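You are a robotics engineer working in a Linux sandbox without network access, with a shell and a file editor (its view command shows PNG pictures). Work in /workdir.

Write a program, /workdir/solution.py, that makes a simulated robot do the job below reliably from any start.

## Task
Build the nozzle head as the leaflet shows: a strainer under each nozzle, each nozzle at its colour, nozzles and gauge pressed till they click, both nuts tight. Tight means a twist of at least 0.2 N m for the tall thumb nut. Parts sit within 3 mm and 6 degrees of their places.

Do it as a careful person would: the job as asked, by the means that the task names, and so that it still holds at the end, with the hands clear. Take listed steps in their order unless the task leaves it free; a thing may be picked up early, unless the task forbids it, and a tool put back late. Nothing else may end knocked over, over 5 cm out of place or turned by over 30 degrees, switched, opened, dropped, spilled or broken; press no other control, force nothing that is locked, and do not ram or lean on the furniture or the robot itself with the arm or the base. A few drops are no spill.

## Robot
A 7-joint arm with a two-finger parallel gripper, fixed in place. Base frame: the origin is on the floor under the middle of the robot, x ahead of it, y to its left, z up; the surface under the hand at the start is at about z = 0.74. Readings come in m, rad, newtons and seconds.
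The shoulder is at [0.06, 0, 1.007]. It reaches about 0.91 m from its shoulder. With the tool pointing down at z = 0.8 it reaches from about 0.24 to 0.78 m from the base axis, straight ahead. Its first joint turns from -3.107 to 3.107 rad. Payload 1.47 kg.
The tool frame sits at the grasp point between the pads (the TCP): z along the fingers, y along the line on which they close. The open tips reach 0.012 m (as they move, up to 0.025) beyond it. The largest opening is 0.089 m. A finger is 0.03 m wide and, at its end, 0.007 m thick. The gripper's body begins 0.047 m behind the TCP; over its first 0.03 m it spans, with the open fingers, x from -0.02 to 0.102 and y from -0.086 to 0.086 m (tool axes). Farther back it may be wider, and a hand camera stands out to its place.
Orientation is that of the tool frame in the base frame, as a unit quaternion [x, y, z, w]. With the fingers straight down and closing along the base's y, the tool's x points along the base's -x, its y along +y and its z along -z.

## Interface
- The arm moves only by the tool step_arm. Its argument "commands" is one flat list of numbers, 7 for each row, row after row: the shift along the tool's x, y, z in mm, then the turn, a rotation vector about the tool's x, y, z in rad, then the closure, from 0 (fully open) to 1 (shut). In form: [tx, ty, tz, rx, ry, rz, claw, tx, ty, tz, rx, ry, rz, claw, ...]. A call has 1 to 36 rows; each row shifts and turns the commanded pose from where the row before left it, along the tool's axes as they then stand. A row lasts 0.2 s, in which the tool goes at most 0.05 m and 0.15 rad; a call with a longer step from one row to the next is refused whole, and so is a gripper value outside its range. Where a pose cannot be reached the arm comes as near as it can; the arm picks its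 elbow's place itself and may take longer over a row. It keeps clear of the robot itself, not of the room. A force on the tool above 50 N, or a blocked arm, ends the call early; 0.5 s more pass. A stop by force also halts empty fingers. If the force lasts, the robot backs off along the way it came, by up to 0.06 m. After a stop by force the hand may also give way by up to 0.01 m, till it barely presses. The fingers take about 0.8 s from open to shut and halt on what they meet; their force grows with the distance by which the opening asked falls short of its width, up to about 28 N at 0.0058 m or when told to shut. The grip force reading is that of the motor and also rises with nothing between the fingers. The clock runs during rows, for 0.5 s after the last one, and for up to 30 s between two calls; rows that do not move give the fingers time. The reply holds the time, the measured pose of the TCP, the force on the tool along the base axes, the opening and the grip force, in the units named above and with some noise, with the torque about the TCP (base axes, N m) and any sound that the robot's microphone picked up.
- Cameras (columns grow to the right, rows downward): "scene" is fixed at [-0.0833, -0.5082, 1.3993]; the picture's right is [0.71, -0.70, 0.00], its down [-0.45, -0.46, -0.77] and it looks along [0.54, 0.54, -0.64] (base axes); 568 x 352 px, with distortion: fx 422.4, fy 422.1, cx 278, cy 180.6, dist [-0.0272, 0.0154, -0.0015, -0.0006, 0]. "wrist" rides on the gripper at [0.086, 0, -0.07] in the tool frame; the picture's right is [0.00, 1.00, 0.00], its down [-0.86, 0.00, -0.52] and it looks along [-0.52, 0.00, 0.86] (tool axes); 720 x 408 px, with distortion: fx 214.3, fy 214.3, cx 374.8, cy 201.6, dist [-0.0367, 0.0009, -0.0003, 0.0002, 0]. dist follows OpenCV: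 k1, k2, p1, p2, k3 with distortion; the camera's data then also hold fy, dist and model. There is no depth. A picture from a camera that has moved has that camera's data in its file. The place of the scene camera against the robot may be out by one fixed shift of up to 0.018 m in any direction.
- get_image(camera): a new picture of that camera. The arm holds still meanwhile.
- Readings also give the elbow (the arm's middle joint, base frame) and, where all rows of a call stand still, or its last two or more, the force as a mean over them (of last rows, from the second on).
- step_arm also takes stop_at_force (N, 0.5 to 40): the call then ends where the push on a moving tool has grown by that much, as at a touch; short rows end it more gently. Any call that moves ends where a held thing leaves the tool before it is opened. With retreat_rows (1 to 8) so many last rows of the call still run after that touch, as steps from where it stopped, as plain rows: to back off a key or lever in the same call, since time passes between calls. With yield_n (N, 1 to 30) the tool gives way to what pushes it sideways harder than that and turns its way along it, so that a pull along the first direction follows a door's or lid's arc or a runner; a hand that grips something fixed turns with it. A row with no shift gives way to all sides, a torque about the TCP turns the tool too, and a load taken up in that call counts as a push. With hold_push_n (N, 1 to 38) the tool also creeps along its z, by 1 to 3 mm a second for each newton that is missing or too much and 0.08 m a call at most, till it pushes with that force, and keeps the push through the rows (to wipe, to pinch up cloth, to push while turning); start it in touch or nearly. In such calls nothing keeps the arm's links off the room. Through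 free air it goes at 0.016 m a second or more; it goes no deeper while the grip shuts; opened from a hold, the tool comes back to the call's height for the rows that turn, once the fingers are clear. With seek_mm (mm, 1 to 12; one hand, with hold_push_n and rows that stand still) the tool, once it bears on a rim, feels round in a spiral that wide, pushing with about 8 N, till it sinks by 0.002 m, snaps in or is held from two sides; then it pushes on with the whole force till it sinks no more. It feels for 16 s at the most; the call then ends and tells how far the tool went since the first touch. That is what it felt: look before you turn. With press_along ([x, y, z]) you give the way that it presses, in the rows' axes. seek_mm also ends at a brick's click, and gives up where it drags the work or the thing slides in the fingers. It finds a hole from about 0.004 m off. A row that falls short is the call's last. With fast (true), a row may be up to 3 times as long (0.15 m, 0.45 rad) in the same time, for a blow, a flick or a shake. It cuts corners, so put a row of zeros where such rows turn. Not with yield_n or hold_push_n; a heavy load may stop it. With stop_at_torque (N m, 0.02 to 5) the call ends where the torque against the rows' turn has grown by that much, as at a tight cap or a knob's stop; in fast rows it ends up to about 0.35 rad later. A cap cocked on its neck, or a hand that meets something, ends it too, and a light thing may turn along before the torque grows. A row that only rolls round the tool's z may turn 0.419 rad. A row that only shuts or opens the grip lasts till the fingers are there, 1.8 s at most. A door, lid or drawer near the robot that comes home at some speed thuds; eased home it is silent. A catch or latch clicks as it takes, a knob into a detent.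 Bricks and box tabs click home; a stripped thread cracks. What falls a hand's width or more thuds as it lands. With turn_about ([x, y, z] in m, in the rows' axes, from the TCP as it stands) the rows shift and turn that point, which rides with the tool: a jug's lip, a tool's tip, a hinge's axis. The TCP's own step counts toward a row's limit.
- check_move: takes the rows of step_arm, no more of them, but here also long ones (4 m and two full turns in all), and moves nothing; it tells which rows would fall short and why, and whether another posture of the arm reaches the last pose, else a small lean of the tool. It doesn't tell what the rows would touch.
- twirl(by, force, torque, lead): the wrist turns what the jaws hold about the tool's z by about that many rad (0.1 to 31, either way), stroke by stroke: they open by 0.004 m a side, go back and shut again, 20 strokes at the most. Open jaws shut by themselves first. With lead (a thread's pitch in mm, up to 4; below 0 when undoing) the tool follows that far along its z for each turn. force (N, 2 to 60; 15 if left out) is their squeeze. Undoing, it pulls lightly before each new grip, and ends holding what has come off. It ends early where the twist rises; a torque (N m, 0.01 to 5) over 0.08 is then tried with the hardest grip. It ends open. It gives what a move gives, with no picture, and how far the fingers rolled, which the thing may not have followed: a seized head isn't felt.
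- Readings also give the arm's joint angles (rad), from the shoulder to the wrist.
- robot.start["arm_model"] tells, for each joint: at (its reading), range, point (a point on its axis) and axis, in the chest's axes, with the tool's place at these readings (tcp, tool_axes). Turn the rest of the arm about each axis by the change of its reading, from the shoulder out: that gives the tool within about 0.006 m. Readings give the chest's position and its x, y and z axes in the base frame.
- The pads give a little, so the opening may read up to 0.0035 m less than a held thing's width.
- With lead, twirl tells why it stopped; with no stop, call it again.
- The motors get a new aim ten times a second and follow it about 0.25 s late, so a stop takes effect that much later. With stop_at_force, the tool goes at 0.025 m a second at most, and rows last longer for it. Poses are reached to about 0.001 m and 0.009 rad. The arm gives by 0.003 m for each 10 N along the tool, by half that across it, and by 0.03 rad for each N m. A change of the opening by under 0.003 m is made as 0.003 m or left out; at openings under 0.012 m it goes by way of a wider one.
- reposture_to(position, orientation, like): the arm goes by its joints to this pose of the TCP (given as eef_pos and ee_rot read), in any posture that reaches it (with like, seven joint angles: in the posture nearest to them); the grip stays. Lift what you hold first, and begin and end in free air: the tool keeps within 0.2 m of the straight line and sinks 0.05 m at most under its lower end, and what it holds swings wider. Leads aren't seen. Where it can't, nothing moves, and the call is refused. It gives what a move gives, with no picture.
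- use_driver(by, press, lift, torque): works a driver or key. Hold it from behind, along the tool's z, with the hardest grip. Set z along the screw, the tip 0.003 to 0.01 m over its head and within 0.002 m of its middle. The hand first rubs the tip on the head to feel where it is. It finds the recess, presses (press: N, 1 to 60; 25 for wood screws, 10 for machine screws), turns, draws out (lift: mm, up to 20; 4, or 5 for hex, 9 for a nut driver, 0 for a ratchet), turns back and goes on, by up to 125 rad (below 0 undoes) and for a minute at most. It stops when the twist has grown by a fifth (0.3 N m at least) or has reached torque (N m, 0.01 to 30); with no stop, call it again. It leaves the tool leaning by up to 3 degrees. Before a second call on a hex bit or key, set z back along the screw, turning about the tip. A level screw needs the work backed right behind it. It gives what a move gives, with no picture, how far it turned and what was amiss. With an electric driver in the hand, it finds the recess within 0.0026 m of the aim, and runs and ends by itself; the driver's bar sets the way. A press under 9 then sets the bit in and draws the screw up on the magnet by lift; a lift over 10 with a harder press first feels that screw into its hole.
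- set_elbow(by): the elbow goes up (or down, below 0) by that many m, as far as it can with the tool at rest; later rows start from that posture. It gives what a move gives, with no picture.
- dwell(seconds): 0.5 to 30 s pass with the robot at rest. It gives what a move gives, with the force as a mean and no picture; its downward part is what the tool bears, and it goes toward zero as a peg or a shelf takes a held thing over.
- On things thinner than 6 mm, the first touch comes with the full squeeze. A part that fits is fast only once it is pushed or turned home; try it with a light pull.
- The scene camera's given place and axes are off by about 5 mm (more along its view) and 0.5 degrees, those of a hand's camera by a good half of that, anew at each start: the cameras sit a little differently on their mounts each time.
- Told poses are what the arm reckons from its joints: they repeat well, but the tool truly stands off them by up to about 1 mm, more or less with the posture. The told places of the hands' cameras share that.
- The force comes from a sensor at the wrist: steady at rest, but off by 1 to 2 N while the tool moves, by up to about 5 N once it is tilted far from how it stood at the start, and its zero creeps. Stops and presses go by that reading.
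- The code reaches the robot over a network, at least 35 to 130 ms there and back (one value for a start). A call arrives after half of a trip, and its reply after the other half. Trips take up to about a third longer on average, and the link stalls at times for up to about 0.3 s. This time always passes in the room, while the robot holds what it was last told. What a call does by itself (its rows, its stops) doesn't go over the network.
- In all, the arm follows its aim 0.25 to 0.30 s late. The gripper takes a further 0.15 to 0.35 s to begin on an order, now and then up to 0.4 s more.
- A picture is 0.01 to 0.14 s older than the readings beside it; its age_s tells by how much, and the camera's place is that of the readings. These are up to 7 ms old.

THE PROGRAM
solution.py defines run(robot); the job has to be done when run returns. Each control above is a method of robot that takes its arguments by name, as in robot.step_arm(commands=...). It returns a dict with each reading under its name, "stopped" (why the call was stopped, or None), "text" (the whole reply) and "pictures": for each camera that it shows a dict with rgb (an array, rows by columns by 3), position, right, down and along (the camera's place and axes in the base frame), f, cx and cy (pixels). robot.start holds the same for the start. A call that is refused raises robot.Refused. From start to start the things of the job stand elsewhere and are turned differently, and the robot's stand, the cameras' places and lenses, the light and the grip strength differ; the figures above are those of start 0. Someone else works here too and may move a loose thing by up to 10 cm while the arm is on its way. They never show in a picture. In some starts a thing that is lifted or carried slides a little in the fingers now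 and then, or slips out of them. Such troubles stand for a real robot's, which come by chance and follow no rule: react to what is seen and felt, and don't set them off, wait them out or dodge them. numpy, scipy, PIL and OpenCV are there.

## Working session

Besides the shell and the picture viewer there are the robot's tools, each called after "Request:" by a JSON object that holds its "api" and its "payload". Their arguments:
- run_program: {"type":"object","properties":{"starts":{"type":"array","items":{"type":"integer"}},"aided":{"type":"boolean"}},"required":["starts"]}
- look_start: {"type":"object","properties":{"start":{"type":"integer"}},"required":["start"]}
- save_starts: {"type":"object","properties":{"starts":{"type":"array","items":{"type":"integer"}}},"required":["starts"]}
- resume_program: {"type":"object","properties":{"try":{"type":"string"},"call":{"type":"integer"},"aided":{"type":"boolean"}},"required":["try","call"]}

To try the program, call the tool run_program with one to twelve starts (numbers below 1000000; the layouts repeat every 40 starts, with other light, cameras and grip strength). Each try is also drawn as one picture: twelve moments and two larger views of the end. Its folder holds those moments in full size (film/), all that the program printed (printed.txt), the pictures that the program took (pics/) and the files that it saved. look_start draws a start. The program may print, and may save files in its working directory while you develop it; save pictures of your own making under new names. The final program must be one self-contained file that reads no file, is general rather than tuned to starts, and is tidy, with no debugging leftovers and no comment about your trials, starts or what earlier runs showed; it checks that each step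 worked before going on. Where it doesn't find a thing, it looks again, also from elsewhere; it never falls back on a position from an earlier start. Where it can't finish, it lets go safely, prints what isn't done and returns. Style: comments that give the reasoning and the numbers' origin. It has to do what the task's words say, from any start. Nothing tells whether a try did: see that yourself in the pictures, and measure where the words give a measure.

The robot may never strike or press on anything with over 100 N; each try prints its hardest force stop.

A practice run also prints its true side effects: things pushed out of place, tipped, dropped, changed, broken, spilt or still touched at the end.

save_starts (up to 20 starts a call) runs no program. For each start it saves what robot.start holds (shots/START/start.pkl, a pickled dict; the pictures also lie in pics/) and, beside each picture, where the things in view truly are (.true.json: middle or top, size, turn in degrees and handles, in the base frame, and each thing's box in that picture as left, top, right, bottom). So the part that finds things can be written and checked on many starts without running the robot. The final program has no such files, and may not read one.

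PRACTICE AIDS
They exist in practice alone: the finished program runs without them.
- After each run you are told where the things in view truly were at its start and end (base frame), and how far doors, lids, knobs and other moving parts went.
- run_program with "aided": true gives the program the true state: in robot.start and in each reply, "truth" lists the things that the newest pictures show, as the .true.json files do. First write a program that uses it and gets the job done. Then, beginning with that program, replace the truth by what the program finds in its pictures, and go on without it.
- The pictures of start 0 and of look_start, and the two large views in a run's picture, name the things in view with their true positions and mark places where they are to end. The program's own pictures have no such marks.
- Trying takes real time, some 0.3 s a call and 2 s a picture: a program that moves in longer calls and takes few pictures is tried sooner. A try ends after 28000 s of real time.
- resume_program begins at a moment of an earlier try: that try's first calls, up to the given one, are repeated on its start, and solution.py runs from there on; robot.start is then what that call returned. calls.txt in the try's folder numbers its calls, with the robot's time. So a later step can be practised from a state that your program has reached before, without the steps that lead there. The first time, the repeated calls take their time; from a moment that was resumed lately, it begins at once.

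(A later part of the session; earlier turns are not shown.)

Request:
{"api": "run_program", "payload": {"starts": [121,132,133,134,135,136,137,138,139,150,151,152], "aided": true}}

```text
start 121: the program ran to its end; ended at 1222 s after 539 calls; force stops 0; side effects: none; picture: runs/030_start121/film.png
truly, at the start (base frame, m): manifold bar middle [0.353, 0.4, 0.776], turned 48.0 degrees; thimble strainer middle [0.267, 0.761, 0.753], turned -91.0 degrees; thimble strainer middle [0.166, 0.576, 0.753], turned -31.0 degrees; thimble strainer middle [0.33, 0.626, 0.753], turned -37.0 degrees; thimble strainer middle [0.351, 0.697, 0.753], turned -118.0 degrees; keeper plate middle [0.593, 0.303, 0.756], turned -58.0 degrees; green nozzle middle [0.155, 0.493, 0.751], turned -79.0 degrees; red nozzle middle [0.054, 0.658, 0.751], turned 67.0 degrees; blue nozzle middle [0.238, 0.559, 0.751], turned -105.0 degrees; yellow nozzle middle [0.075, 0.593, 0.761], turned -76.0 degrees; tall thumb nut middle [0.44, 0.219, 0.753], turned 0.0 degrees; tall thumb nut middle [0.465, 0.169, 0.753], turned -135.0 degrees; test gauge middle [0.548, 0.044, 0.76], turned 153.0 degrees
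truly, at the end (base frame, m): manifold bar middle [0.353, 0.4, 0.776], turned 48.0 degrees; keeper plate middle [0.341, 0.387, 0.792], turned -133.0 degrees; green nozzle middle [0.305, 0.347, 0.803], turned -172.0 degrees; red nozzle middle [0.329, 0.374, 0.803], turned 131.0 degrees; blue nozzle middle [0.353, 0.401, 0.803], turned -150.0 degrees; yellow nozzle middle [0.378, 0.427, 0.803], turned 151.0 degrees; tall thumb nut middle [0.404, 0.457, 0.809], turned -58.0 degrees; tall thumb nut middle [0.278, 0.318, 0.809], turned -136.0 degrees; test gauge middle [0.439, 0.496, 0.806], turned -160.0 degrees; keeper plate rest middle [0.593, 0.303, 0.746], turned -58.0 degrees; gauge block middle [0.583, 0.145, 0.751], turned -45.0 degrees; leaflet middle [0.581, 0.554, 0.873], turned -47.0 degrees
The nozzle head is built.
calls 539 sim 1222 real 2468 cpu 239

start 132: the program ran to its end; ended at 1395 s after 606 calls; force stops 0; side effects: none; picture: runs/030_start132/film.png
truly, at the start (base frame, m): manifold bar middle [0.348, 0.505, 0.776], turned -41.0 degrees; thimble strainer middle [0.182, 0.596, 0.753], turned 27.0 degrees; thimble strainer middle [0.207, 0.766, 0.753], turned 88.0 degrees; thimble strainer middle [0.142, 0.697, 0.761], turned -37.0 degrees; thimble strainer middle [0.192, 0.55, 0.753], turned 38.0 degrees; keeper plate middle [0.56, 0.22, 0.756], turned -54.0 degrees; green nozzle middle [0.117, 0.394, 0.751], turned -96.0 degrees; red nozzle middle [-0.095, 0.637, 0.751], turned -36.0 degrees; blue nozzle middle [0.155, 0.467, 0.751], turned -17.0 degrees; yellow nozzle middle [0.011, 0.518, 0.751], turned 155.0 degrees; tall thumb nut middle [0.352, 0.318, 0.753], turned 141.0 degrees; tall thumb nut middle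 [0.387, 0.282, 0.753], turned -46.0 degrees; test gauge middle [0.384, 0.119, 0.76], turned 78.0 degrees; gauge block middle [0.513, 0.145, 0.751], turned -45.0 degrees; keeper plate rest middle [0.56, 0.22, 0.746], turned -54.0 degrees
truly, at the end (base frame, m): manifold bar middle [0.349, 0.505, 0.776], turned -41.0 degrees; keeper plate middle [0.336, 0.517, 0.792], turned -41.0 degrees; green nozzle middle [0.295, 0.552, 0.803], turned -138.0 degrees; red nozzle middle [0.322, 0.529, 0.803], turned 93.0 degrees; blue nozzle middle [0.349, 0.505, 0.803], turned 57.0 degrees; yellow nozzle middle [0.376, 0.481, 0.803], turned 90.0 degrees; tall thumb nut middle [0.265, 0.579, 0.809], turned 173.0 degrees; tall thumb nut middle [0.406, 0.455, 0.809], turned -121.0 degrees; test gauge middle [0.445, 0.42, 0.806], turned 111.0 degrees; gauge block middle [0.513, 0.145, 0.751], turned -45.0 degrees; keeper plate rest middle [0.56, 0.22, 0.746], turned -54.0 degrees; leaflet middle [0.488, 0.628, 0.873], turned -41.0 degrees
Trying again: the red nozzle has slipped.
The nozzle head is built.
calls 606 sim 1395 real 2896 cpu 325

start 133: the program ran to its end; ended at 1212 s after 549 calls; force stops 0; side effects: none; picture: runs/030_start133/film.png
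truly, at the start (base frame, m): manifold bar middle [0.553, 0.134, 0.776], turned -99.0 degrees; thimble strainer middle [0.626, 0.422, 0.753], turned -76.0 degrees; thimble strainer middle [0.579, 0.458, 0.753], turned 46.0 degrees; thimble strainer middle [0.611, 0.355, 0.753], turned 109.0 degrees; thimble strainer middle [0.418, 0.294, 0.753], turned 108.0 degrees; keeper plate middle [0.507, -0.199, 0.756], turned -99.0 degrees; green nozzle middle [0.334, 0.292, 0.751], turned 102.0 degrees; red nozzle middle [0.416, 0.482, 0.751], turned 99.0 degrees; blue nozzle middle [0.292, 0.122, 0.751], turned 137.0 degrees; yellow nozzle middle [0.391, 0.396, 0.751], turned 64.0 degrees; tall thumb nut middle [0.379, 0.123, 0.753], turned -151.0 degrees; tall thumb nut middle [0.321, -0.012, 0.753], turned -109.0 degrees; test gauge middle [0.419, -0.089, 0.76], turned 128.0 degrees; strainer block middle [0.535, 0.42, 0.748], turned -90.0 degrees
truly, at the end (base frame, m): manifold bar middle [0.554, 0.133, 0.776], turned -100.0 degrees; keeper plate middle [0.557, 0.15, 0.792], turned -100.0 degrees; green nozzle middle [0.566, 0.203, 0.803], turned -28.0 degrees; red nozzle middle [0.56, 0.168, 0.803], turned 103.0 degrees; blue nozzle middle [0.554, 0.132, 0.803], turned -41.0 degrees; yellow nozzle middle [0.548, 0.097, 0.803], turned -159.0 degrees; tall thumb nut middle [0.541, 0.057, 0.809], turned -177.0 degrees; tall thumb nut middle [0.572, 0.243, 0.809], turned -45.0 degrees; test gauge middle [0.532, 0.006, 0.806], turned 149.0 degrees; gauge block middle [0.415, -0.21, 0.751], turned -90.0 degrees; keeper plate rest middle [0.507, -0.199, 0.746], turned -99.0 degrees; leaflet middle [0.763, 0.141, 0.873], turned -81.0 degrees
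The nozzle head is built.
calls 549 sim 1212 real 2534 cpu 268

start 134: the program ran to its end; ended at 1486 s after 724 calls; force stops 0; side effects: none; picture: runs/030_start134/film.png
truly, at the start (base frame, m): manifold bar middle [0.427, 0.403, 0.776], turned -44.0 degrees; thimble strainer middle [0.146, 0.73, 0.753], turned -117.0 degrees; thimble strainer middle [0.332, 0.678, 0.753], turned 158.0 degrees; thimble strainer middle [0.23, 0.512, 0.753], turned 39.0 degrees; thimble strainer middle [0.304, 0.599, 0.753], turned 108.0 degrees; keeper plate middle [0.663, 0.2, 0.756], turned -43.0 degrees; green nozzle middle [0.14, 0.356, 0.751], turned -146.0 degrees; red nozzle middle [-0.001, 0.566, 0.751], turned 114.0 degrees; blue nozzle middle [0.247, 0.378, 0.751], turned -101.0 degrees; yellow nozzle middle [0.184, 0.536, 0.751], turned 139.0 degrees; tall thumb nut middle [0.288, 0.192, 0.753], turned -110.0 degrees; tall thumb nut middle [0.548, 0.215, 0.753], turned -135.0 degrees; test gauge middle [0.437, 0.139, 0.76], turned 24.0 degrees; strainer block middle [0.223, 0.605, 0.748], turned -45.0 degrees
truly, at the end (base frame, m): manifold bar middle [0.427, 0.403, 0.776], turned -44.0 degrees; keeper plate middle [0.415, 0.414, 0.792], turned -44.0 degrees; green nozzle middle [0.376, 0.452, 0.803], turned 8.0 degrees; red nozzle middle [0.402, 0.427, 0.803], turned 74.0 degrees; blue nozzle middle [0.428, 0.402, 0.803], turned 40.0 degrees; yellow nozzle middle [0.454, 0.377, 0.803], turned 41.0 degrees; tall thumb nut middle [0.348, 0.48, 0.809], turned -84.0 degrees; tall thumb nut middle [0.482, 0.349, 0.809], turned 147.0 degrees; test gauge middle [0.52, 0.312, 0.806], turned 40.0 degrees; gauge block middle [0.583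, 0.074, 0.751], turned -45.0 degrees; keeper plate rest middle [0.663, 0.2, 0.746], turned -43.0 degrees
Trying again: the bar and its labels do not show clearly.
Trying again: the bar and its labels do not show clearly.
Trying again: the bar and its labels do not show clearly.
Trying again: the keeper plate has slipped.
Trying again: the keeper plate has slipped.
The nozzle head is built.
calls 724 sim 1486 real 2859 cpu 324

start 135: the program ran to its end; ended at 1256 s after 571 calls; force stops 0; side effects: none; picture: runs/030_start135/film.png
truly, at the start (base frame, m): manifold bar middle [0.317, 0.397, 0.776], turned -112.0 degrees; thimble strainer middle [0.087, 0.78, 0.753], turned 36.0 degrees; thimble strainer middle [0.107, 0.446, 0.753], turned 87.0 degrees; thimble strainer middle [0.148, 0.627, 0.753], turned -62.0 degrees; thimble strainer middle [0.243, 0.65, 0.761], turned -38.0 degrees; keeper plate middle [0.539, 0.311, 0.756], turned -39.0 degrees; green nozzle middle [0.03, 0.496, 0.751], turned -178.0 degrees; red nozzle middle [-0.039, 0.652, 0.751], turned 97.0 degrees; blue nozzle middle [0.248, 0.554, 0.751], turned -123.0 degrees; yellow nozzle middle [0.018, 0.582, 0.751], turned -175.0 degrees; tall thumb nut middle [0.373, 0.26, 0.753], turned -165.0 degrees; tall thumb nut middle [0.366, 0.131, 0.753], turned -172.0 degrees; test gauge middle [0.566, 0.082, 0.76], turned 103.0 degrees
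truly, at the end (base frame, m): manifold bar middle [0.317, 0.397, 0.776], turned -113.0 degrees; keeper plate middle [0.324, 0.414, 0.792], turned 67.0 degrees; green nozzle middle [0.345, 0.463, 0.803], turned -177.0 degrees; red nozzle middle [0.331, 0.43, 0.803], turned -169.0 degrees; blue nozzle middle [0.317, 0.396, 0.803], turned -159.0 degrees; yellow nozzle middle [0.303, 0.363, 0.803], turned -38.0 degrees; tall thumb nut middle [0.36, 0.5, 0.809], turned -128.0 degrees; tall thumb nut middle [0.288, 0.326, 0.809], turned -168.0 degrees; test gauge middle [0.268, 0.278, 0.806], turned 65.0 degrees; keeper plate rest middle [0.539, 0.311, 0.746], turned -39.0 degrees; gauge block middle [0.513, 0.145, 0.751], turned -45.0 degrees; leaflet middle [0.467, 0.632, 0.873], turned -46.0 degrees
The nozzle head is built.
calls 571 sim 1256 real 2607 cpu 266

start 136: the program ran to its end; ended at 1344 s after 550 calls; force stops 0; side effects: none; picture: runs/030_start136/film.png
truly, at the start (base frame, m): manifold bar middle [0.418, -0.012, 0.776], turned -142.0 degrees; thimble strainer middle [0.6, 0.414, 0.753], turned -97.0 degrees; thimble strainer middle [0.445, 0.25, 0.753], turned 131.0 degrees; thimble strainer middle [0.535, 0.249, 0.761], turned -90.0 degrees; thimble strainer middle [0.595, 0.264, 0.753], turned 23.0 degrees; keeper plate middle [0.544, -0.257, 0.756], turned -90.0 degrees; green nozzle middle [0.466, 0.147, 0.751], turned 146.0 degrees; red nozzle middle [0.363, 0.383, 0.751], turned 157.0 degrees; blue nozzle middle [0.305, 0.209, 0.751], turned 104.0 degrees; yellow nozzle middle [0.299, 0.321, 0.751], turned -154.0 degrees; tall thumb nut middle [0.356, -0.186, 0.753], turned -166.0 degrees; tall thumb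 nut middle [0.446, -0.27, 0.753], turned -18.0 degrees; test gauge middle [0.473, -0.347, 0.76], turned -39.0 degrees; leaflet middle [0.697, -0.016, 0.873], turned -92.0 degrees; keeper plate rest middle [0.544, -0.257, 0.746], turned -90.0 degrees; gauge block middle [0.415, -0.36, 0.751], turned -90.0 degrees
truly, at the end (base frame, m): manifold bar middle [0.417, -0.013, 0.776], turned -142.0 degrees; keeper plate middle [0.43, -0.002, 0.792], turned -142.0 degrees; green nozzle middle [0.473, 0.031, 0.803], turned -48.0 degrees; red nozzle middle [0.444, 0.009, 0.803], turned 146.0 degrees; blue nozzle middle [0.416, -0.013, 0.803], turned 142.0 degrees; yellow nozzle middle [0.388, -0.036, 0.803], turned -34.0 degrees; tall thumb nut middle [0.504, 0.056, 0.809], turned -132.0 degrees; tall thumb nut middle [0.356, -0.06, 0.809], turned 18.0 degrees; test gauge middle [0.315, -0.093, 0.806], turned -30.0 degrees; keeper plate rest middle [0.544, -0.257, 0.746], turned -90.0 degrees; gauge block middle [0.415, -0.36, 0.751], turned -90.0 degrees; leaflet middle [0.697, -0.016, 0.873], turned -92.0 degrees
The nozzle head is built.
calls 550 sim 1343 real 2762 cpu 294

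start 137: the program ran to its end; ended at 1534 s after 703 calls; force stops 0; side effects: none; picture: runs/030_start137/film.png
truly, at the start (base frame, m): manifold bar middle [0.363, 0.458, 0.776], turned -169.0 degrees; thimble strainer middle [0.118, 0.785, 0.753], turned -11.0 degrees; thimble strainer middle [0.18, 0.649, 0.761], turned -40.0 degrees; thimble strainer middle [0.306, 0.792, 0.753], turned -157.0 degrees; thimble strainer middle [0.311, 0.632, 0.753], turned 162.0 degrees; keeper plate middle [0.612, 0.362, 0.756], turned -61.0 degrees; green nozzle middle [0.122, 0.589, 0.761], turned -48.0 degrees; red nozzle middle [0.091, 0.557, 0.751], turned 143.0 degrees; blue nozzle middle [0.155, 0.411, 0.761], turned -14.0 degrees; yellow nozzle middle [0.002, 0.561, 0.751], turned 55.0 degrees; tall thumb nut middle [0.399, 0.285, 0.753], turned 61.0 degrees; tall thumb nut middle [0.543, 0.263, 0.753], turned -173.0 degrees; test gauge middle [0.43, 0.228, 0.76], turned -37.0 degrees; strainer block middle [0.196, 0.636, 0.748], turned -40.0 degrees
truly, at the end (base frame, m): manifold bar middle [0.363, 0.458, 0.776], turned -169.0 degrees; keeper plate middle [0.381, 0.461, 0.792], turned 11.0 degrees; green nozzle middle [0.433, 0.472, 0.803], turned -36.0 degrees; red nozzle middle [0.398, 0.465, 0.803], turned -78.0 degrees; blue nozzle middle [0.363, 0.458, 0.803], turned -121.0 degrees; yellow nozzle middle [0.327, 0.451, 0.803], turned -95.0 degrees; tall thumb nut middle [0.472, 0.479, 0.809], turned -22.0 degrees; tall thumb nut middle [0.288, 0.443, 0.809], turned -91.0 degrees; test gauge middle [0.237, 0.433, 0.806], turned 34.0 degrees; strainer block middle [0.196, 0.635, 0.748], turned -40.0 degrees
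Trying again: the strainer has slipped.
Trying again: the keeper plate has slipped.
Trying again: the thumb nut has slipped.
Trying again: the thumb nut has slipped.
Trying again: the thumb nut has slipped.
The nozzle head is built.
calls 703 sim 1534 real 3162 cpu 374

start 138: the program ran to its end; ended at 1863 s after 1064 calls; force stops 0; side effects: none; picture: runs/030_start138/film.png
truly, at the start (base frame, m): manifold bar middle [0.441, 0.424, 0.776], turned -74.0 degrees; thimble strainer middle [0.131, 0.768, 0.753], turned -60.0 degrees; thimble strainer middle [0.142, 0.684, 0.753], turned 74.0 degrees; thimble strainer middle [0.218, 0.509, 0.753], turned 40.0 degrees; thimble strainer middle [0.315, 0.64, 0.753], turned 15.0 degrees; keeper plate middle [0.678, 0.25, 0.756], turned -24.0 degrees; green nozzle middle [0.243, 0.551, 0.751], turned 66.0 degrees; red nozzle middle [0.16, 0.522, 0.751], turned 64.0 degrees; blue nozzle middle [0.205, 0.454, 0.751], turned -84.0 degrees; yellow nozzle middle [0.144, 0.587, 0.751], turned 21.0 degrees; tall thumb nut middle [0.34, 0.229, 0.753], turned 173.0 degrees; tall thumb nut middle [0.367, 0.281, 0.753], turned -134.0 degrees; test gauge middle [0.559, 0.23, 0.76], turned 134.0 degrees; leaflet middle [0.602, 0.611, 0.873], turned -46.0 degrees
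truly, at the end (base frame, m): manifold bar middle [0.441, 0.424, 0.776], turned -74.0 degrees; keeper plate middle [0.617, 0.323, 0.751], turned -15.0 degrees; green nozzle middle [0.422, 0.492, 0.803], turned 170.0 degrees; red nozzle middle [0.432, 0.458, 0.803], turned -163.0 degrees; blue nozzle middle [0.442, 0.423, 0.803], turned -140.0 degrees; yellow nozzle middle [0.451, 0.388, 0.803], turned 75.0 degrees; tall thumb nut middle [0.34, 0.229, 0.753], turned 173.0 degrees; tall thumb nut middle [0.367, 0.281, 0.753], turned -134.0 degrees; test gauge middle [0.559, 0.23, 0.76], turned 134.0 degrees; gauge block middle [0.619, 0.109, 0.751], turned -45.0 degrees; keeper plate rest middle [0.681, 0.251, 0.746], turned -24.0 degrees
Trying again: the keeper plate has slipped.
Trying again: something is in the way to the keeper plate.
Trying again: something is in the way beside the keeper plate.
Trying again: the keeper plate is no longer where it was.
Trying again: something is in the way to the keeper plate.
Trying again: something is in the way beside the keeper plate.
Trying again: something is in the way to the keeper plate.
Trying again: something is in the way beside the keeper plate.
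Trying again: something is in the way to the keeper plate.
Trying again: something is in the way beside the keeper plate.
Trying again: something is in the way to the keeper plate.
Trying again: something is in the way beside the keeper plate.
Giving up: too many tries have failed.
Not fitted: keeper plate, thumb nut, thumb nut, gauge.
calls 1064 sim 1863 real 3815 cpu 1154

start 139: the program ran to its end; ended at 1443 s after 679 calls; force stops 0; side effects: none; picture: runs/030_start139/film.png
truly, at the start (base frame, m): manifold bar middle [0.414, 0.11, 0.776], turned 18.0 degrees; thimble strainer middle [0.594, 0.471, 0.753], turned -158.0 degrees; thimble strainer middle [0.468, 0.412, 0.753], turned -55.0 degrees; thimble strainer middle [0.476, 0.445, 0.753], turned 25.0 degrees; thimble strainer middle [0.575, 0.26, 0.753], turned -3.0 degrees; keeper plate middle [0.564, -0.131, 0.756], turned -106.0 degrees; green nozzle middle [0.351, 0.251, 0.751], turned -123.0 degrees; red nozzle middle [0.595, 0.567, 0.751], turned -165.0 degrees; blue nozzle middle [0.369, 0.325, 0.751], turned 52.0 degrees; yellow nozzle middle [0.355, 0.489, 0.751], turned 142.0 degrees; tall thumb nut middle [0.411, -0.053, 0.753], turned -82.0 degrees; tall thumb nut middle [0.423, -0.104, 0.753], turned -136.0 degrees; test gauge middle [0.342, -0.205, 0.76], turned -118.0 degrees
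truly, at the end (base frame, m): manifold bar middle [0.414, 0.109, 0.776], turned 18.0 degrees; keeper plate middle [0.399, 0.104, 0.792], turned -162.0 degrees; green nozzle middle [0.347, 0.088, 0.803], turned -179.0 degrees; red nozzle middle [0.381, 0.099, 0.803], turned -98.0 degrees; blue nozzle middle [0.415, 0.11, 0.803], turned -95.0 degrees; yellow nozzle middle [0.449, 0.121, 0.803], turned -113.0 degrees; tall thumb nut middle [0.487, 0.133, 0.809], turned -5.0 degrees; tall thumb nut middle [0.309, 0.075, 0.809], turned -104.0 degrees; test gauge middle [0.537, 0.149, 0.806], turned -41.0 degrees; leaflet middle [0.736, 0.125, 0.873], turned -92.0 degrees; keeper plate rest middle [0.564, -0.131, 0.746], turned -106.0 degrees; gauge block middle [0.415, -0.21, 0.751], turned -90.0 degrees; strainer block middle [0.535, 0.42, 0.748], turned -90.0 degrees
Trying again: the strainer has slipped.
Trying again: the blue nozzle has slipped.
Trying again: the fingers missed the thumb nut.
The nozzle head is built.
calls 679 sim 1444 real 2917 cpu 344

start 150: the program ran to its end; ended at 1362 s after 619 calls; force stops 0; side effects: none; picture: runs/030_start150/film.png
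truly, at the start (base frame, m): manifold bar middle [0.283, 0.492, 0.776], turned -54.0 degrees; thimble strainer middle [0.07, 0.583, 0.753], turned -14.0 degrees; thimble strainer middle [0.223, 0.774, 0.753], turned -102.0 degrees; thimble strainer middle [0.117, 0.524, 0.753], turned 57.0 degrees; thimble strainer middle [0.149, 0.606, 0.753], turned 167.0 degrees; keeper plate middle [0.526, 0.323, 0.756], turned -46.0 degrees; green nozzle middle [0.029, 0.547, 0.751], turned -18.0 degrees; red nozzle middle [-0.016, 0.695, 0.751], turned 139.0 degrees; blue nozzle middle [0.082, 0.4, 0.751], turned -149.0 degrees; yellow nozzle middle [0.022, 0.466, 0.751], turned 23.0 degrees; tall thumb nut middle [0.392, 0.28, 0.753], turned 90.0 degrees; tall thumb nut middle [0.339, 0.22, 0.753], turned 164.0 degrees; test gauge middle [0.395, 0.171, 0.76], turned 17.0 degrees; gauge block middle [0.477, 0.18, 0.751], turned -45.0 degrees; keeper plate rest middle [0.526, 0.323, 0.746], turned -46.0 degrees; leaflet middle [0.472, 0.602, 0.873], turned -40.0 degrees
truly, at the end (base frame, m): manifold bar middle [0.283, 0.491, 0.776], turned -54.0 degrees; keeper plate middle [0.273, 0.504, 0.792], turned -54.0 degrees; green nozzle middle [0.242, 0.548, 0.803], turned 82.0 degrees; red nozzle middle [0.263, 0.519, 0.803], turned -16.0 degrees; blue nozzle middle [0.284, 0.49, 0.803], turned -96.0 degrees; yellow nozzle middle [0.305, 0.461, 0.803], turned -134.0 degrees; tall thumb nut middle [0.218, 0.581, 0.809], turned 93.0 degrees; tall thumb nut middle [0.328, 0.428, 0.809], turned 111.0 degrees; test gauge middle [0.358, 0.386, 0.806], turned 55.0 degrees; gauge block middle [0.477, 0.18, 0.751], turned -45.0 degrees; keeper plate rest middle [0.526, 0.323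, 0.746], turned -46.0 degrees; leaflet middle [0.472, 0.602, 0.873], turned -40.0 degrees
Trying again: the strainer has slipped.
Trying again: the green nozzle has slipped.
Trying again: the blue nozzle has slipped.
The nozzle head is built.
calls 619 sim 1362 real 2736 cpu 310

start 151: the program ran to its end; ended at 2036 s after 965 calls; force stops 0; side effects: none; picture: runs/030_start151/film.png
truly, at the start (base frame, m): manifold bar middle [0.444, 0.091, 0.776], turned -75.0 degrees; thimble strainer middle [0.506, 0.499, 0.753], turned -110.0 degrees; thimble strainer middle [0.485, 0.391, 0.761], turned -90.0 degrees; thimble strainer middle [0.541, 0.356, 0.753], turned -102.0 degrees; thimble strainer middle [0.321, 0.235, 0.753], turned 46.0 degrees; keeper plate middle [0.482, -0.216, 0.756], turned -111.0 degrees; green nozzle middle [0.303, 0.283, 0.751], turned -131.0 degrees; red nozzle middle [0.306, 0.373, 0.751], turned -130.0 degrees; blue nozzle middle [0.289, 0.155, 0.751], turned 157.0 degrees; yellow nozzle middle [0.379, 0.401, 0.751], turned 88.0 degrees; tall thumb nut middle [0.285, -0.077, 0.753], turned 68.0 degrees; tall thumb nut middle [0.385, -0.095, 0.753], turned 65.0 degrees; test gauge middle [0.356, -0.198, 0.76], turned -145.0 degrees; strainer block middle [0.485, 0.37, 0.748], turned -90.0 degrees
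truly, at the end (base frame, m): manifold bar middle [0.449, 0.094, 0.776], turned -78.0 degrees; keeper plate middle [0.445, 0.11, 0.792], turned -78.0 degrees; green nozzle middle [0.434, 0.163, 0.803], turned 144.0 degrees; red nozzle middle [0.441, 0.128, 0.803], turned -87.0 degrees; blue nozzle middle [0.449, 0.093, 0.803], turned 44.0 degrees; yellow nozzle middle [0.456, 0.057, 0.803], turned -32.0 degrees; tall thumb nut middle [0.465, 0.018, 0.809], turned 79.0 degrees; tall thumb nut middle [0.425, 0.202, 0.809], turned -82.0 degrees; test gauge middle [0.476, -0.033, 0.806], turned -134.0 degrees; leaflet middle [0.679, 0.088, 0.873], turned -82.0 degrees; keeper plate rest middle [0.482, -0.216, 0.746], turned -111.0 degrees; gauge block middle [0.365, -0.26, 0.751], turned -90.0 degrees
Trying again: the red nozzle has slipped.
Trying again: something is in the way to the red nozzle.
Trying again: the green nozzle has slipped.
Trying again: the thumb nut has slipped.
The nozzle head is built.
calls 965 sim 2036 real 3708 cpu 631

start 152: the program ran to its end; ended at 1214 s after 519 calls; force stops 0; side effects: none; picture: runs/030_start152/film.png
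truly, at the start (base frame, m): manifold bar middle [0.276, 0.38, 0.776], turned 146.0 degrees; thimble strainer middle [0.099, 0.561, 0.753], turned 77.0 degrees; thimble strainer middle [0.314, 0.806, 0.753], turned 164.0 degrees; thimble strainer middle [0.311, 0.688, 0.753], turned -150.0 degrees; thimble strainer middle [0.224, 0.582, 0.753], turned -163.0 degrees; keeper plate middle [0.524, 0.349, 0.756], turned -36.0 degrees; green nozzle middle [0.095, 0.641, 0.751], turned -127.0 degrees; red nozzle middle [0.035, 0.547, 0.751], turned -39.0 degrees; blue nozzle middle [0.084, 0.42, 0.751], turned 163.0 degrees; yellow nozzle middle [0.165, 0.559, 0.761], turned -78.0 degrees; tall thumb nut middle [0.353, 0.168, 0.753], turned 89.0 degrees; tall thumb nut middle [0.459, 0.214, 0.753], turned -46.0 degrees; test gauge middle [0.674, 0.255, 0.76], turned 160.0 degrees; strainer block middle [0.152, 0.675, 0.748], turned -45.0 degrees
truly, at the end (base frame, m): manifold bar middle [0.275, 0.379, 0.776], turned 146.0 degrees; keeper plate middle [0.289, 0.37, 0.792], turned -34.0 degrees; green nozzle middle [0.334, 0.339, 0.803], turned 115.0 degrees; red nozzle middle [0.304, 0.36, 0.803], turned 130.0 degrees; blue nozzle middle [0.274, 0.38, 0.803], turned 115.0 degrees; yellow nozzle middle [0.245, 0.4, 0.803], turned -141.0 degrees; tall thumb nut middle [0.367, 0.317, 0.809], turned 81.0 degrees; tall thumb nut middle [0.211, 0.422, 0.809], turned 56.0 degrees; test gauge middle [0.168, 0.451, 0.806], turned -100.0 degrees; strainer block middle [0.152, 0.675, 0.748], turned -45.0 degrees
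The nozzle head is built.
calls 519 sim 1214 real 2588 cpu 274
```

```bash
cd /workdir; cat lg.sh; echo; grep -n -E "calib|labels|sightings (bar|leaflet)|!!!" runs/030_start134/log.txt | head -24 | cut -c1-220; echo; awk '/===== keeper/{f=1} f' runs/030_start138/log.txt | head -70 | cut -c1-200
```

```text
#!/bin/bash
# lg.sh run_start 'regex to start at' nlines [occurrence]
f=$(ls -d /workdir/runs/$1*/ | head -1)log.txt
awk -v p="$2" -v n="${3:-30}" -v o="${4:-1}" '$0~p{c++} c>=o&&k<n{print;k++}' $f | sed -e "s/stopped in row //; s/the force on the tool changed by as much as was asked//; s/; the commanded pose now lies on the row's line, as far along as the tool got//; s/step_arm {'stop_at_force': \([0-9]*\)}/stop\1/; s/  */ /g" | cut -c1-${W:-175}

1:[ 31    29s] sightings leaflet [(0.48, 535, 558, 132)]
2:[ 31    29s] sightings bar [(0.36, 375, 405, 36)]
3:[ 48    60s] calib 0.20 [-4.4  0.8  3.3] moved [ 1. -2.  0.]
4:[ 48    60s] labels ['green', 'red', 'blue', 'yellow']
5:[ 48    60s] !!! Trying again: the bar and its labels do not show clearly.
7:[ 81    95s] sightings leaflet [(0.48, 536, 558, 132)]
8:[ 81    95s] sightings bar [(0.35, 375, 405, 36)]
9:[ 97   126s] calib 0.21 [-0.4  2.7  5.1] moved [ 21. -27.   0.]
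10:[ 97   126s] labels ['green', 'yellow', 'blue', 'red']
11:[ 97   126s] !!! Trying again: the bar and its labels do not show clearly.
13:[128   156s] sightings leaflet [(0.49, 535, 558, 132)]
14:[128   156s] sightings bar [(0.36, 375, 405, 36)]
15:[144   187s] calib 0.20 [ 3.3 -1.1  1.5] moved [-1.  0.  0.]
16:[144   187s] labels ['green', 'red', 'blue', 'yellow']
17:[144   187s] !!! Trying again: the bar and its labels do not show clearly.
19:[176   220s] sightings leaflet [(0.54, 530, 564, 132)]
20:[176   220s] sightings bar [(0.37, 375, 405, 36)]
21:[192   252s] calib 0.71 [2.6 3.8 7.2] moved [-8. -2.  0.]
22:[192   252s] labels ['green', 'red', 'blue', 'yellow']
189:[536   806s] !!! Trying again: the keeper plate has slipped.
198:[555   831s] !!! Trying again: the keeper plate has slipped.
271:[724  1486s] !!! The nozzle head is built.

[381   606s] ===== keeper plate 0.0
[390   619s] recognise keeper plate f0 0.85 at [618. 250.  16.] tilt 0 err [0.2 0.2 0. ] ttilt 0 dyaw -179.8
[390   619s]   refresh
[390   619s] plan_fitting 3.2 (0, 0)
[394   624s]   follow keeper plate 0.69 moved [0.1 0.4 0. ] at [618. 251.  16.] tilt 0 err [0.3 0.6 0. ] ttilt 0 dyaw -179.8
[398   631s]   lift [ 0.  0. 25.]
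[400   634s]     reposture_to {} | the held thing left the tool [] z 139.3 gap 0.0 F [-1.  6.  1.]
[400   634s] !!! Trying again: the keeper plate has slipped.
[400   634s] recover
[401   636s] ===== keeper plate 0.0
[408   644s] recognise keeper plate f0 0.04 at [552. 329.   4.] tilt 0 err [-3.   8.3 -7. ] ttilt 24 dyaw -27.8
[408   644s] recognise keeper plate f0 0.11 at [577. 297.  16.] tilt 0 err [ 21.6 -23.6   5. ] ttilt 24 dyaw -25.8
[408   644s] recognise keeper plate f16 0.11 at [575. 301.  20.] tilt 0 err [ 20.2 -20.1   9. ] ttilt 24 dyaw -25.6
[408   644s] sightings keeper plate [(0.28, 592, 313, 16), (0.17, 558, 319, 4), (0.16, 244, 605, 16), (0.15, 433, 358, 16), (0.15, 537, 328, 16)]
[415   668s] recognise keeper plate f0 0.26 at [554. 323.  16.] tilt 0 err [-0.5  2.3  5. ] ttilt 24 dyaw 0.6
[415   668s] recognise keeper plate f16 0.20 at [555. 325.  20.] tilt 0 err [-0.4  4.1  9. ] ttilt 24 dyaw 0.5
[415   668s] recognise keeper plate f0 0.57 at [555. 321.  10.] tilt 24 err [-0.3 -0.5 -0.5] ttilt 24 dyaw 0.5
[415   668s] recognise keeper plate f16 0.17 at [548. 324.  20.] tilt 0 err [-7.5  3.3  9. ] ttilt 24 dyaw 0.3
[415   668s]   refresh
[415   668s] plan_fitting inf None
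[415   668s] plan_staging inf None
[415   668s] PINCH 3.7 (36, -10)
[419   679s]   follow keeper plate 0.47 moved [0.3 0.2 0. ] at [555. 321.  10.] tilt 24 err [-0.  -0.2 -0.5] ttilt 24 dyaw 0.4
[421   683s]     step_arm {'stop_at_force': 5} | row 9:  [] z 37.2 gap 48.5 F [-0. -1.  0.]
[421   683s] !!! Trying again: something is in the way to the keeper plate.
[421   683s] recover
[422   684s] ===== keeper plate 0.0
[428   692s] recognise keeper plate f0 0.20 at [554. 324.  16.] tilt 0 err [-1.5  3.   5. ] ttilt 24 dyaw 0.0
[428   692s] sightings keeper plate [(0.19, 553, 324, 16), (0.17, 587, 314, 16)]
[428   692s] sightings keeper plate []
[428   692s] sightings keeper plate []
[483   773s] sightings keeper plate [(0.22, 550, 326, 16), (0.16, 233, 646, -1)]
[483   773s] sightings thumb nut [(0.88, 307, 280, 13), (0.83, 281, 229, 13)]
[483   773s] sightings gauge [(0.63, 498, 230, 20)]
[483   773s] sightings keeper plate [(0.22, 550, 326, 16), (0.16, 233, 646, -1)]
[491   814s] recognise keeper plate f0 0.28 at [556. 320.   4.] tilt 0 err [ 0.6 -1.  -7. ] ttilt 24 dyaw -179.1
[491   814s] recognise keeper plate f0 0.29 at [556. 320.   4.] tilt 0 err [ 0.6 -1.  -7. ] ttilt 24 dyaw -179.1
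[491   814s] sightings keeper plate []
[491   814s] sightings keeper plate []
[545   899s] sightings keeper plate [(0.36, 555, 322, 10), (0.15, 179, 647, 4), (0.15, 575, 310, 16)]
[545   899s] sightings thumb nut [(0.8, 306, 281, 13), (0.72, 280, 228, 13), (0.38, 355, 568, 13), (0.28, 671, 208, 12)]
[545   899s] sightings gauge [(0.55, 499, 231, 20), (0.25, -181, 714, 20), (0.22, -205, 690, 20), (0.22, -52, 875, 15)]
[545   899s] sightings keeper plate [(0.36, 555, 322, 10), (0.15, 179, 647, 4), (0.15, 476, 346, 4), (0.15, 575, 310, 16)]
[553   940s] recognise keeper plate f0 0.46 at [555. 321.  10.] tilt 24 err [ 0.  -0.4 -0.9] ttilt 24 dyaw 0.5
[553   940s]   refresh
[553   940s] plan_fitting inf None
[553   940s] plan_staging inf None
[553   940s] PINCH 3.9 (36, 0)
[553   940s] SHOVE keeper plate
[556   950s]     step_arm {'stop_at_force': 4} | row 13:  [] z 36.3 gap 0.0 F [-0. -0.  1.]
[556   950s] !!! Trying again: something is in the way beside the keeper plate.
[556   950s] recover
[557   952s] ===== keeper plate 0.0
[563   958s] recognise keeper plate f0 0.24 at [556. 320.   4.] tilt 0 err [ 1.  -0.7 -7. ] ttilt 24 dyaw 0.4
[563   958s] sightings keeper plate [(0.25, 556, 320, 4)]
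[570   981s] recognise keeper plate f0 0.21 at [555. 321.  11.] tilt 24 err [ 0.1 -0.3 -0.1] ttilt 24 dyaw 0.5
[570   981s] sightings keeper plate []
[570   981s] sightings keeper plate []
[624  1051s] sightings keeper plate [(0.3, 554, 319, 4), (0.19, 234, 646, -3), (0.16, 594, 309, 4)]
[624  1051s] sightings thumb nut [(0.84, 307, 280, 13), (0.81, 280, 229, 13)]
[624  1051s] sightings gauge [(0.63, 499, 229, 20), (0.37, 647, 416, 20)]
[624  1051s] sightings keeper plate [(0.3, 554, 319, 4), (0.19, 234, 646, -3), (0.16, 594, 309, 4)]
[633  1092s] recognise keeper plate f0 0.31 at [555. 320.   4.] tilt 0 err [ 0.3 -0.8 -7. ] ttilt 24 dyaw 0.6
[633  1092s] recognise keeper plate f16 0.15 at [554. 319.  32.] tilt 0 err [-1.2 -1.6 21. ] ttilt 24 dyaw 1.2
[633  1092s]   refresh
[633  1092s] plan_fitting 6.9 (0, 0)
[633  1092s] plan_staging 6.5 (0, 0)
[637  1099s]   follow keeper plate 0.16 moved [-0.   0.1  0. ] at [555. 320.   4.] tilt 0 err [ 0.2 -0.7 -7. ] ttilt 24 dyaw 0.5
[637  1099s] !!! Trying again: the keeper plate is no longer where it was.
[637  1099s] recover
```

```bash
cd /workdir; cat src/b_things.py
```

```text
# ----------------------------------------------------------------------------------------------
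# The things of the job. All sizes were measured in close, calibrated pictures of the hand camera.
# ----------------------------------------------------------------------------------------------

# A hole may be lighter or darker than its rim. Steel and a dial are white where they face the
# lamps above; elsewhere they take on any shade.
TABLE, DARK, GREY, WHITE, RED, GREEN, BLUE, YELLOW, SHADE, HOLE, ANY, STEEL, DIAL = range(13)
NOZZLE_COLOURS = {"red": RED, "green": GREEN, "blue": BLUE, "yellow": YELLOW}

# The bar's frame: on the table, midway between the ports, x toward the gauge's socket.
PORTS = (-54.0, -18.0, 18.0, 54.0)
STUDS = (-94.0, 94.0)
SOCKET = 146.0
LABEL_Y, LABEL_Z = 22.0, 29.5
HALF_TURN = turn(Z, np.pi)
PORT_SLIPS = shift(np.outer([0, -36, 36], X))  # slid by one port, the bar or the plate looks much the same
BAR = Shape(
    box(DARK, (-110, 166), (-36, 36), (0, 6.3)),
    box(SHADE, (-110, 166), (-22, 22), (6.3, 41.4), sharp=False), box(GREY, (-110, 166), (-22, 22), (41.4, 41.5)),
    box(YELLOW, (-126, -110), (-8, 8), (17, 33), sharp=False),
    box(RED, (-132, -126), (-7, 7), (18, 32), sharp=False),
    rod(YELLOW, 10, 41.5, 59, SOCKET), disc(DARK, 4.7, 59, SOCKET),
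    *(solid for x in PORTS for solid in (rod(GREY, 8.3, 41.5, 46.2, x, sharp=False),
                                         disc(WHITE, 8.3, 46.2, x), disc(DARK, 6.25, 46.2, x))),
    *(solid for x in STUDS for solid in (rod(ANY, 7.5, 41.5, 48, x, sharp=False),
                                         rod(ANY, 4, 48, 73, x, sharp=False))))
PLATE = Shape(box(SHADE, (-106, 106), (-18, 18), (0, 7.9), sharp=False), box(DARK, (-106, 106), (-18, 18), (7.9, 8)),
              *(disc(HOLE, 10.75, 8, x) for x in PORTS), *(disc(ANY, 4.5, 8, x) for x in STUDS))
PLATE_ON_BAR = Shape(*PLATE.solids[:2], *(rod(ANY, 11, 0, 35, x, sharp=False) for x in PORTS),
                     *(rod(ANY, 5, 0, 25, x, sharp=False) for x in STUDS))  # its holes are filled
LEAFLET = Shape(box(WHITE, (-210, 210), (0, 3), (0, 297)))  # A3, on its lower edge
LEAFLET_LEAN = turn(X, deg(-27))
LEAFLET_BULK = Shape(box(ANY, (-213, 213), (-3, 175), (0, 300)))  # with the prop behind it
LEAFLET_OUTLINE = np.vstack([np.stack(grid(np.linspace(-216, 216, 15), [0], np.linspace(-3, 303, 11)), 1),
                             np.stack(grid(np.linspace(-216, 216, 15), [175], [88]), 1)])  # and the prop's foot

# Round parts stand on their frame's origin, the way up in which they are fitted.
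STRAINER = Shape(rod(WHITE, 5.8, 0, 4.5), rod(DARK, 5.6, 4.5, 21.5), rod(WHITE, 5.8, 21.5, 26),
                 disc(DARK, 3.7, 0), disc(DARK, 3.7, 26))
# A bright mesh shows as white where it faces the lamps; against something dark, only the top shows.
STRAINER_BRIGHT = Shape(rod(WHITE, 5.8, 0, 26), *STRAINER.solids[3:])
STRAINER_TOP = Shape(rod(ANY, 5.6, 0, 21.5), STRAINER.solids[2], STRAINER.solids[4])
NUT = Shape(rod(YELLOW, 8.3, 0, 15), rod(YELLOW, 13.2, 15, 26), disc(DARK, 4.2, 26), disc(DARK, 4.2, 0))
GAUGE = Shape(rod(YELLOW, 4, 0, 16), rod(YELLOW, 7.5, 16, 23), rod(STEEL, 20, 23, 39),
              disc(DIAL, 19.9, 39, sharp=False), disc(DIAL, 19.9, 23, sharp=False))


def nozzle_shape(colour, neck):
    return Shape(rod(colour, 13, 0, 5.5), rod(colour, 10, 5.5, 28.5), disc(ANY, 8.5, 0),
                 rod(neck, 4, 28.5, 35), rod(WHITE, 2.5, 35, 41))


def dots(xs, ys):
    return np.stack(grid(xs, ys), 1).astype(float)


def ring(radius):
    return radius * turn(Z, deg(np.arange(0, 360, 45)))[:, :2, 0]


def blob(colour, z, radius, weight=1.0):
    """Marks for a patch of colour of about that radius, with none of it around."""
    return [(colour, weight, z, ring(0.6 * radius)), (colour, -weight, z, ring(1.5 * radius + 5))]


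# Marks tell Chart.peaks how a thing looks from above: colour, weight, height and points in plan
# about its middle. The bar's hold with or without the plate on it.
BAR_MARKS = [(TABLE, -1, 20, dots(np.linspace(-117, 139, 8), [-20, 20])),
             (TABLE, 1, 0, dots(np.linspace(-117, 139, 6), [-48, 48])),
             (WHITE, 0.5, 40, dots([103, 113, 143], [-15, 15])),
             (YELLOW, 1, 52, dots([123, 135], [-6, 6])), (YELLOW, 0.5, 20, dots([-138, -133], [0]))]
PLATE_MARKS = [(DARK, 1, 14, dots(np.linspace(-100, 100, 11), [-12, 12])),
               (DARK, -0.7, 14, dots(np.linspace(-100, 100, 6), [-25, 25])),
               (DARK, -0.3, 14, dots([-115, 115], [-10, 10]))]
LEAFLET_MARKS = [(TABLE, -1.5, 0, dots(np.linspace(-204, 204, 9), [5, 30, 70])),
                 (TABLE, 1, 0, dots(np.linspace(-204, 204, 9), [-6])),
                 (TABLE, 1, 0, dots([-218, 218], [5, 15, 25]))]


def resting(shape, tilt, height=0.0):
    """A thing tilted by that angle, on a surface that high, with its middle over the origin."""
    pose = turn(Y, tilt) @ shift(-shape.middle)
    return shift((height - shape.lowest(pose)) * Z) @ pose


@dataclass(eq=False)
class Thing:
    name: str
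    shape: Shape
    marks: list = ()            # one set for each way in which it can show on a chart
    rests: list = ()            # the poses in which it comes to rest
    propped: list = ()          # poses in which it may roughly lie if it falls on something
    standing: tuple = ()        # how it can look when it stands, if not just like its shape
    lying: tuple = ()           # and when it lies
    reversible: bool = False    # whether its two ends are alike
    sure: float = 0.4           # the least score that counts as seen from near by
    width: float = 0.0          # between the pads
    shank: tuple = ()           # the stretch of its axis where it is that wide
    floor: float = 1.5          # the fingers keep above this height on it while it is fitted
    slant: float = 0.0          # how far the hand may lean while it is fitted
    topple: float = -1.0        # up to this tilt it rights itself when let go on the table
    seat_z: float = 0.0         # its height on the bar once fitted
    entry: float = 0.0          # how far above that it can first touch
    block: float = 0.0          # the height of the block in which it may stand
    pose: np.ndarray = None     # where it was last seen
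    seat: np.ndarray = None     # its place in the bar's frame
    offered: bool = False       # whether it has been brought down to its seat, or fell near the bar
    fumbled: bool = False       # whether the last grasp of it failed
    pinched: bool = False       # whether a pinch was the last means tried to get it clear
    fitted: bool = False

    def looks(self, pose):
        return (self.standing if is_upright(pose) else self.lying) or (self.shape,)

    def extent(self, ways):
        """How far it stands out from its middle in each of these directions."""
        ways = ways @ self.pose[:3, :3]
        return self.shape.extent(ways) - ways @ self.shape.middle

    @property
    def is_round(self):
        return self.shape.round.all()

    @property
    def is_polished(self):
        return STEEL in self.shape.colour

    @property
    def is_stowed(self):
        """Whether it stands in its block or lies on its rest."""
        return is_upright(self.pose) and 5 < self.level < 13

    @property
    def middle(self):
        return carry(self.pose, self.shape.middle[None])[0]

    @property
    def parking_tilts(self):
        """The tilts at which it may be let go on the table."""
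        standing = np.unique(np.linspace(-self.topple, self.topple, 13)) if self.topple >= 0 else []
        lying = [np.arccos(rest[2, 2]) for rest in self.rests if not is_upright(rest)]
        if any(rest[2, 2] < -0.99 for rest in self.rests):
            lying += [deg(100), deg(110)]  # from its head it cannot be turned farther; it falls on its side
        return [*standing, *lying, *np.negative(lying)]

    @property
    def level(self):
        """The height of its lowest point."""
        return self.shape.lowest(self.pose)

    @property
    def spot(self):
        """The level frame on the table under its middle."""
        return shift(self.middle * (X + Y)) @ turn(Z, heading(self.pose[:3, 1]) - np.pi / 2)


def rests(shape, *tilts):
    return [resting(shape, deg(tilt)) for tilt in tilts]


# A strainer stands on the table or 8 mm up in its block, and the gauge's block holds it as high.
# The odd tilts are those at which two rims touch the table. A part topples when its middle passes
# over the rim of its foot: 24 degrees for a strainer, 27 for a nut, 35 for a nozzle, and the
# gauge on its thin stem at once; a third is kept in hand.

def new_strainer():
    marks = [blob(WHITE, 26, 5.8) + blob(TABLE, 14, 5, -0.5),                   # standing on the table
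             blob(WHITE, 34, 5.8) + [(DARK, 0.4, 16, ring(16))],                # in its block
             blob(TABLE, 6, 7, -1)]                                             # lying
    return Thing("strainer", STRAINER, marks, rests(STRAINER, 0, 90) + [resting(STRAINER, 0, 8)],
                 standing=(STRAINER, STRAINER_TOP), lying=(STRAINER, STRAINER_BRIGHT), reversible=True, sure=0.32,
                 width=11.6, shank=(0, 26), floor=15, slant=deg(36), topple=deg(16), seat_z=34, entry=12, block=16)


def new_nozzle(name):
    shape, standing = (nozzle_shape(NOZZLE_COLOURS[name], neck) for neck in (WHITE, ANY))  # the neck is steel
    return Thing(name + " nozzle", shape, [blob(NOZZLE_COLOURS[name], 14, 11)], rests(shape, 0, 97),
                 standing=(standing,), sure=0.5, width=20, shank=(5.5, 28.5), topple=deg(23), seat_z=42.3, entry=18)


def new_plate():
    lying = [slip @ resting(PLATE, 0, height) for height in (12, 0) for slip in PORT_SLIPS]
    return Thing("keeper plate", PLATE, [PLATE_MARKS], lying,
                 propped=rests(PLATE, -20, -8, 8, 20) + [resting(PLATE, 0, 25)], sure=0.3,
                 width=36, shank=(0, 8), floor=-3, slant=deg(11), topple=0.0, seat_z=48, entry=26)


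def new_nut():
    return Thing("thumb nut", NUT, [blob(YELLOW, 20, 13)], rests(NUT, 0, 73, 90, 180), sure=0.5,
                 width=26.4, shank=(15, 26), floor=5, topple=deg(18), seat_z=56, entry=17)


def new_gauge():
    return Thing("gauge", GAUGE, [blob(WHITE, 40, 18), blob(WHITE, 26, 14)],
                 rests(GAUGE, 0, 55.5, 90, 180) + [resting(GAUGE, 0, 8)], sure=0.4,
                 width=40, shank=(23, 39), slant=deg(59), seat_z=46, entry=13, block=22)
```

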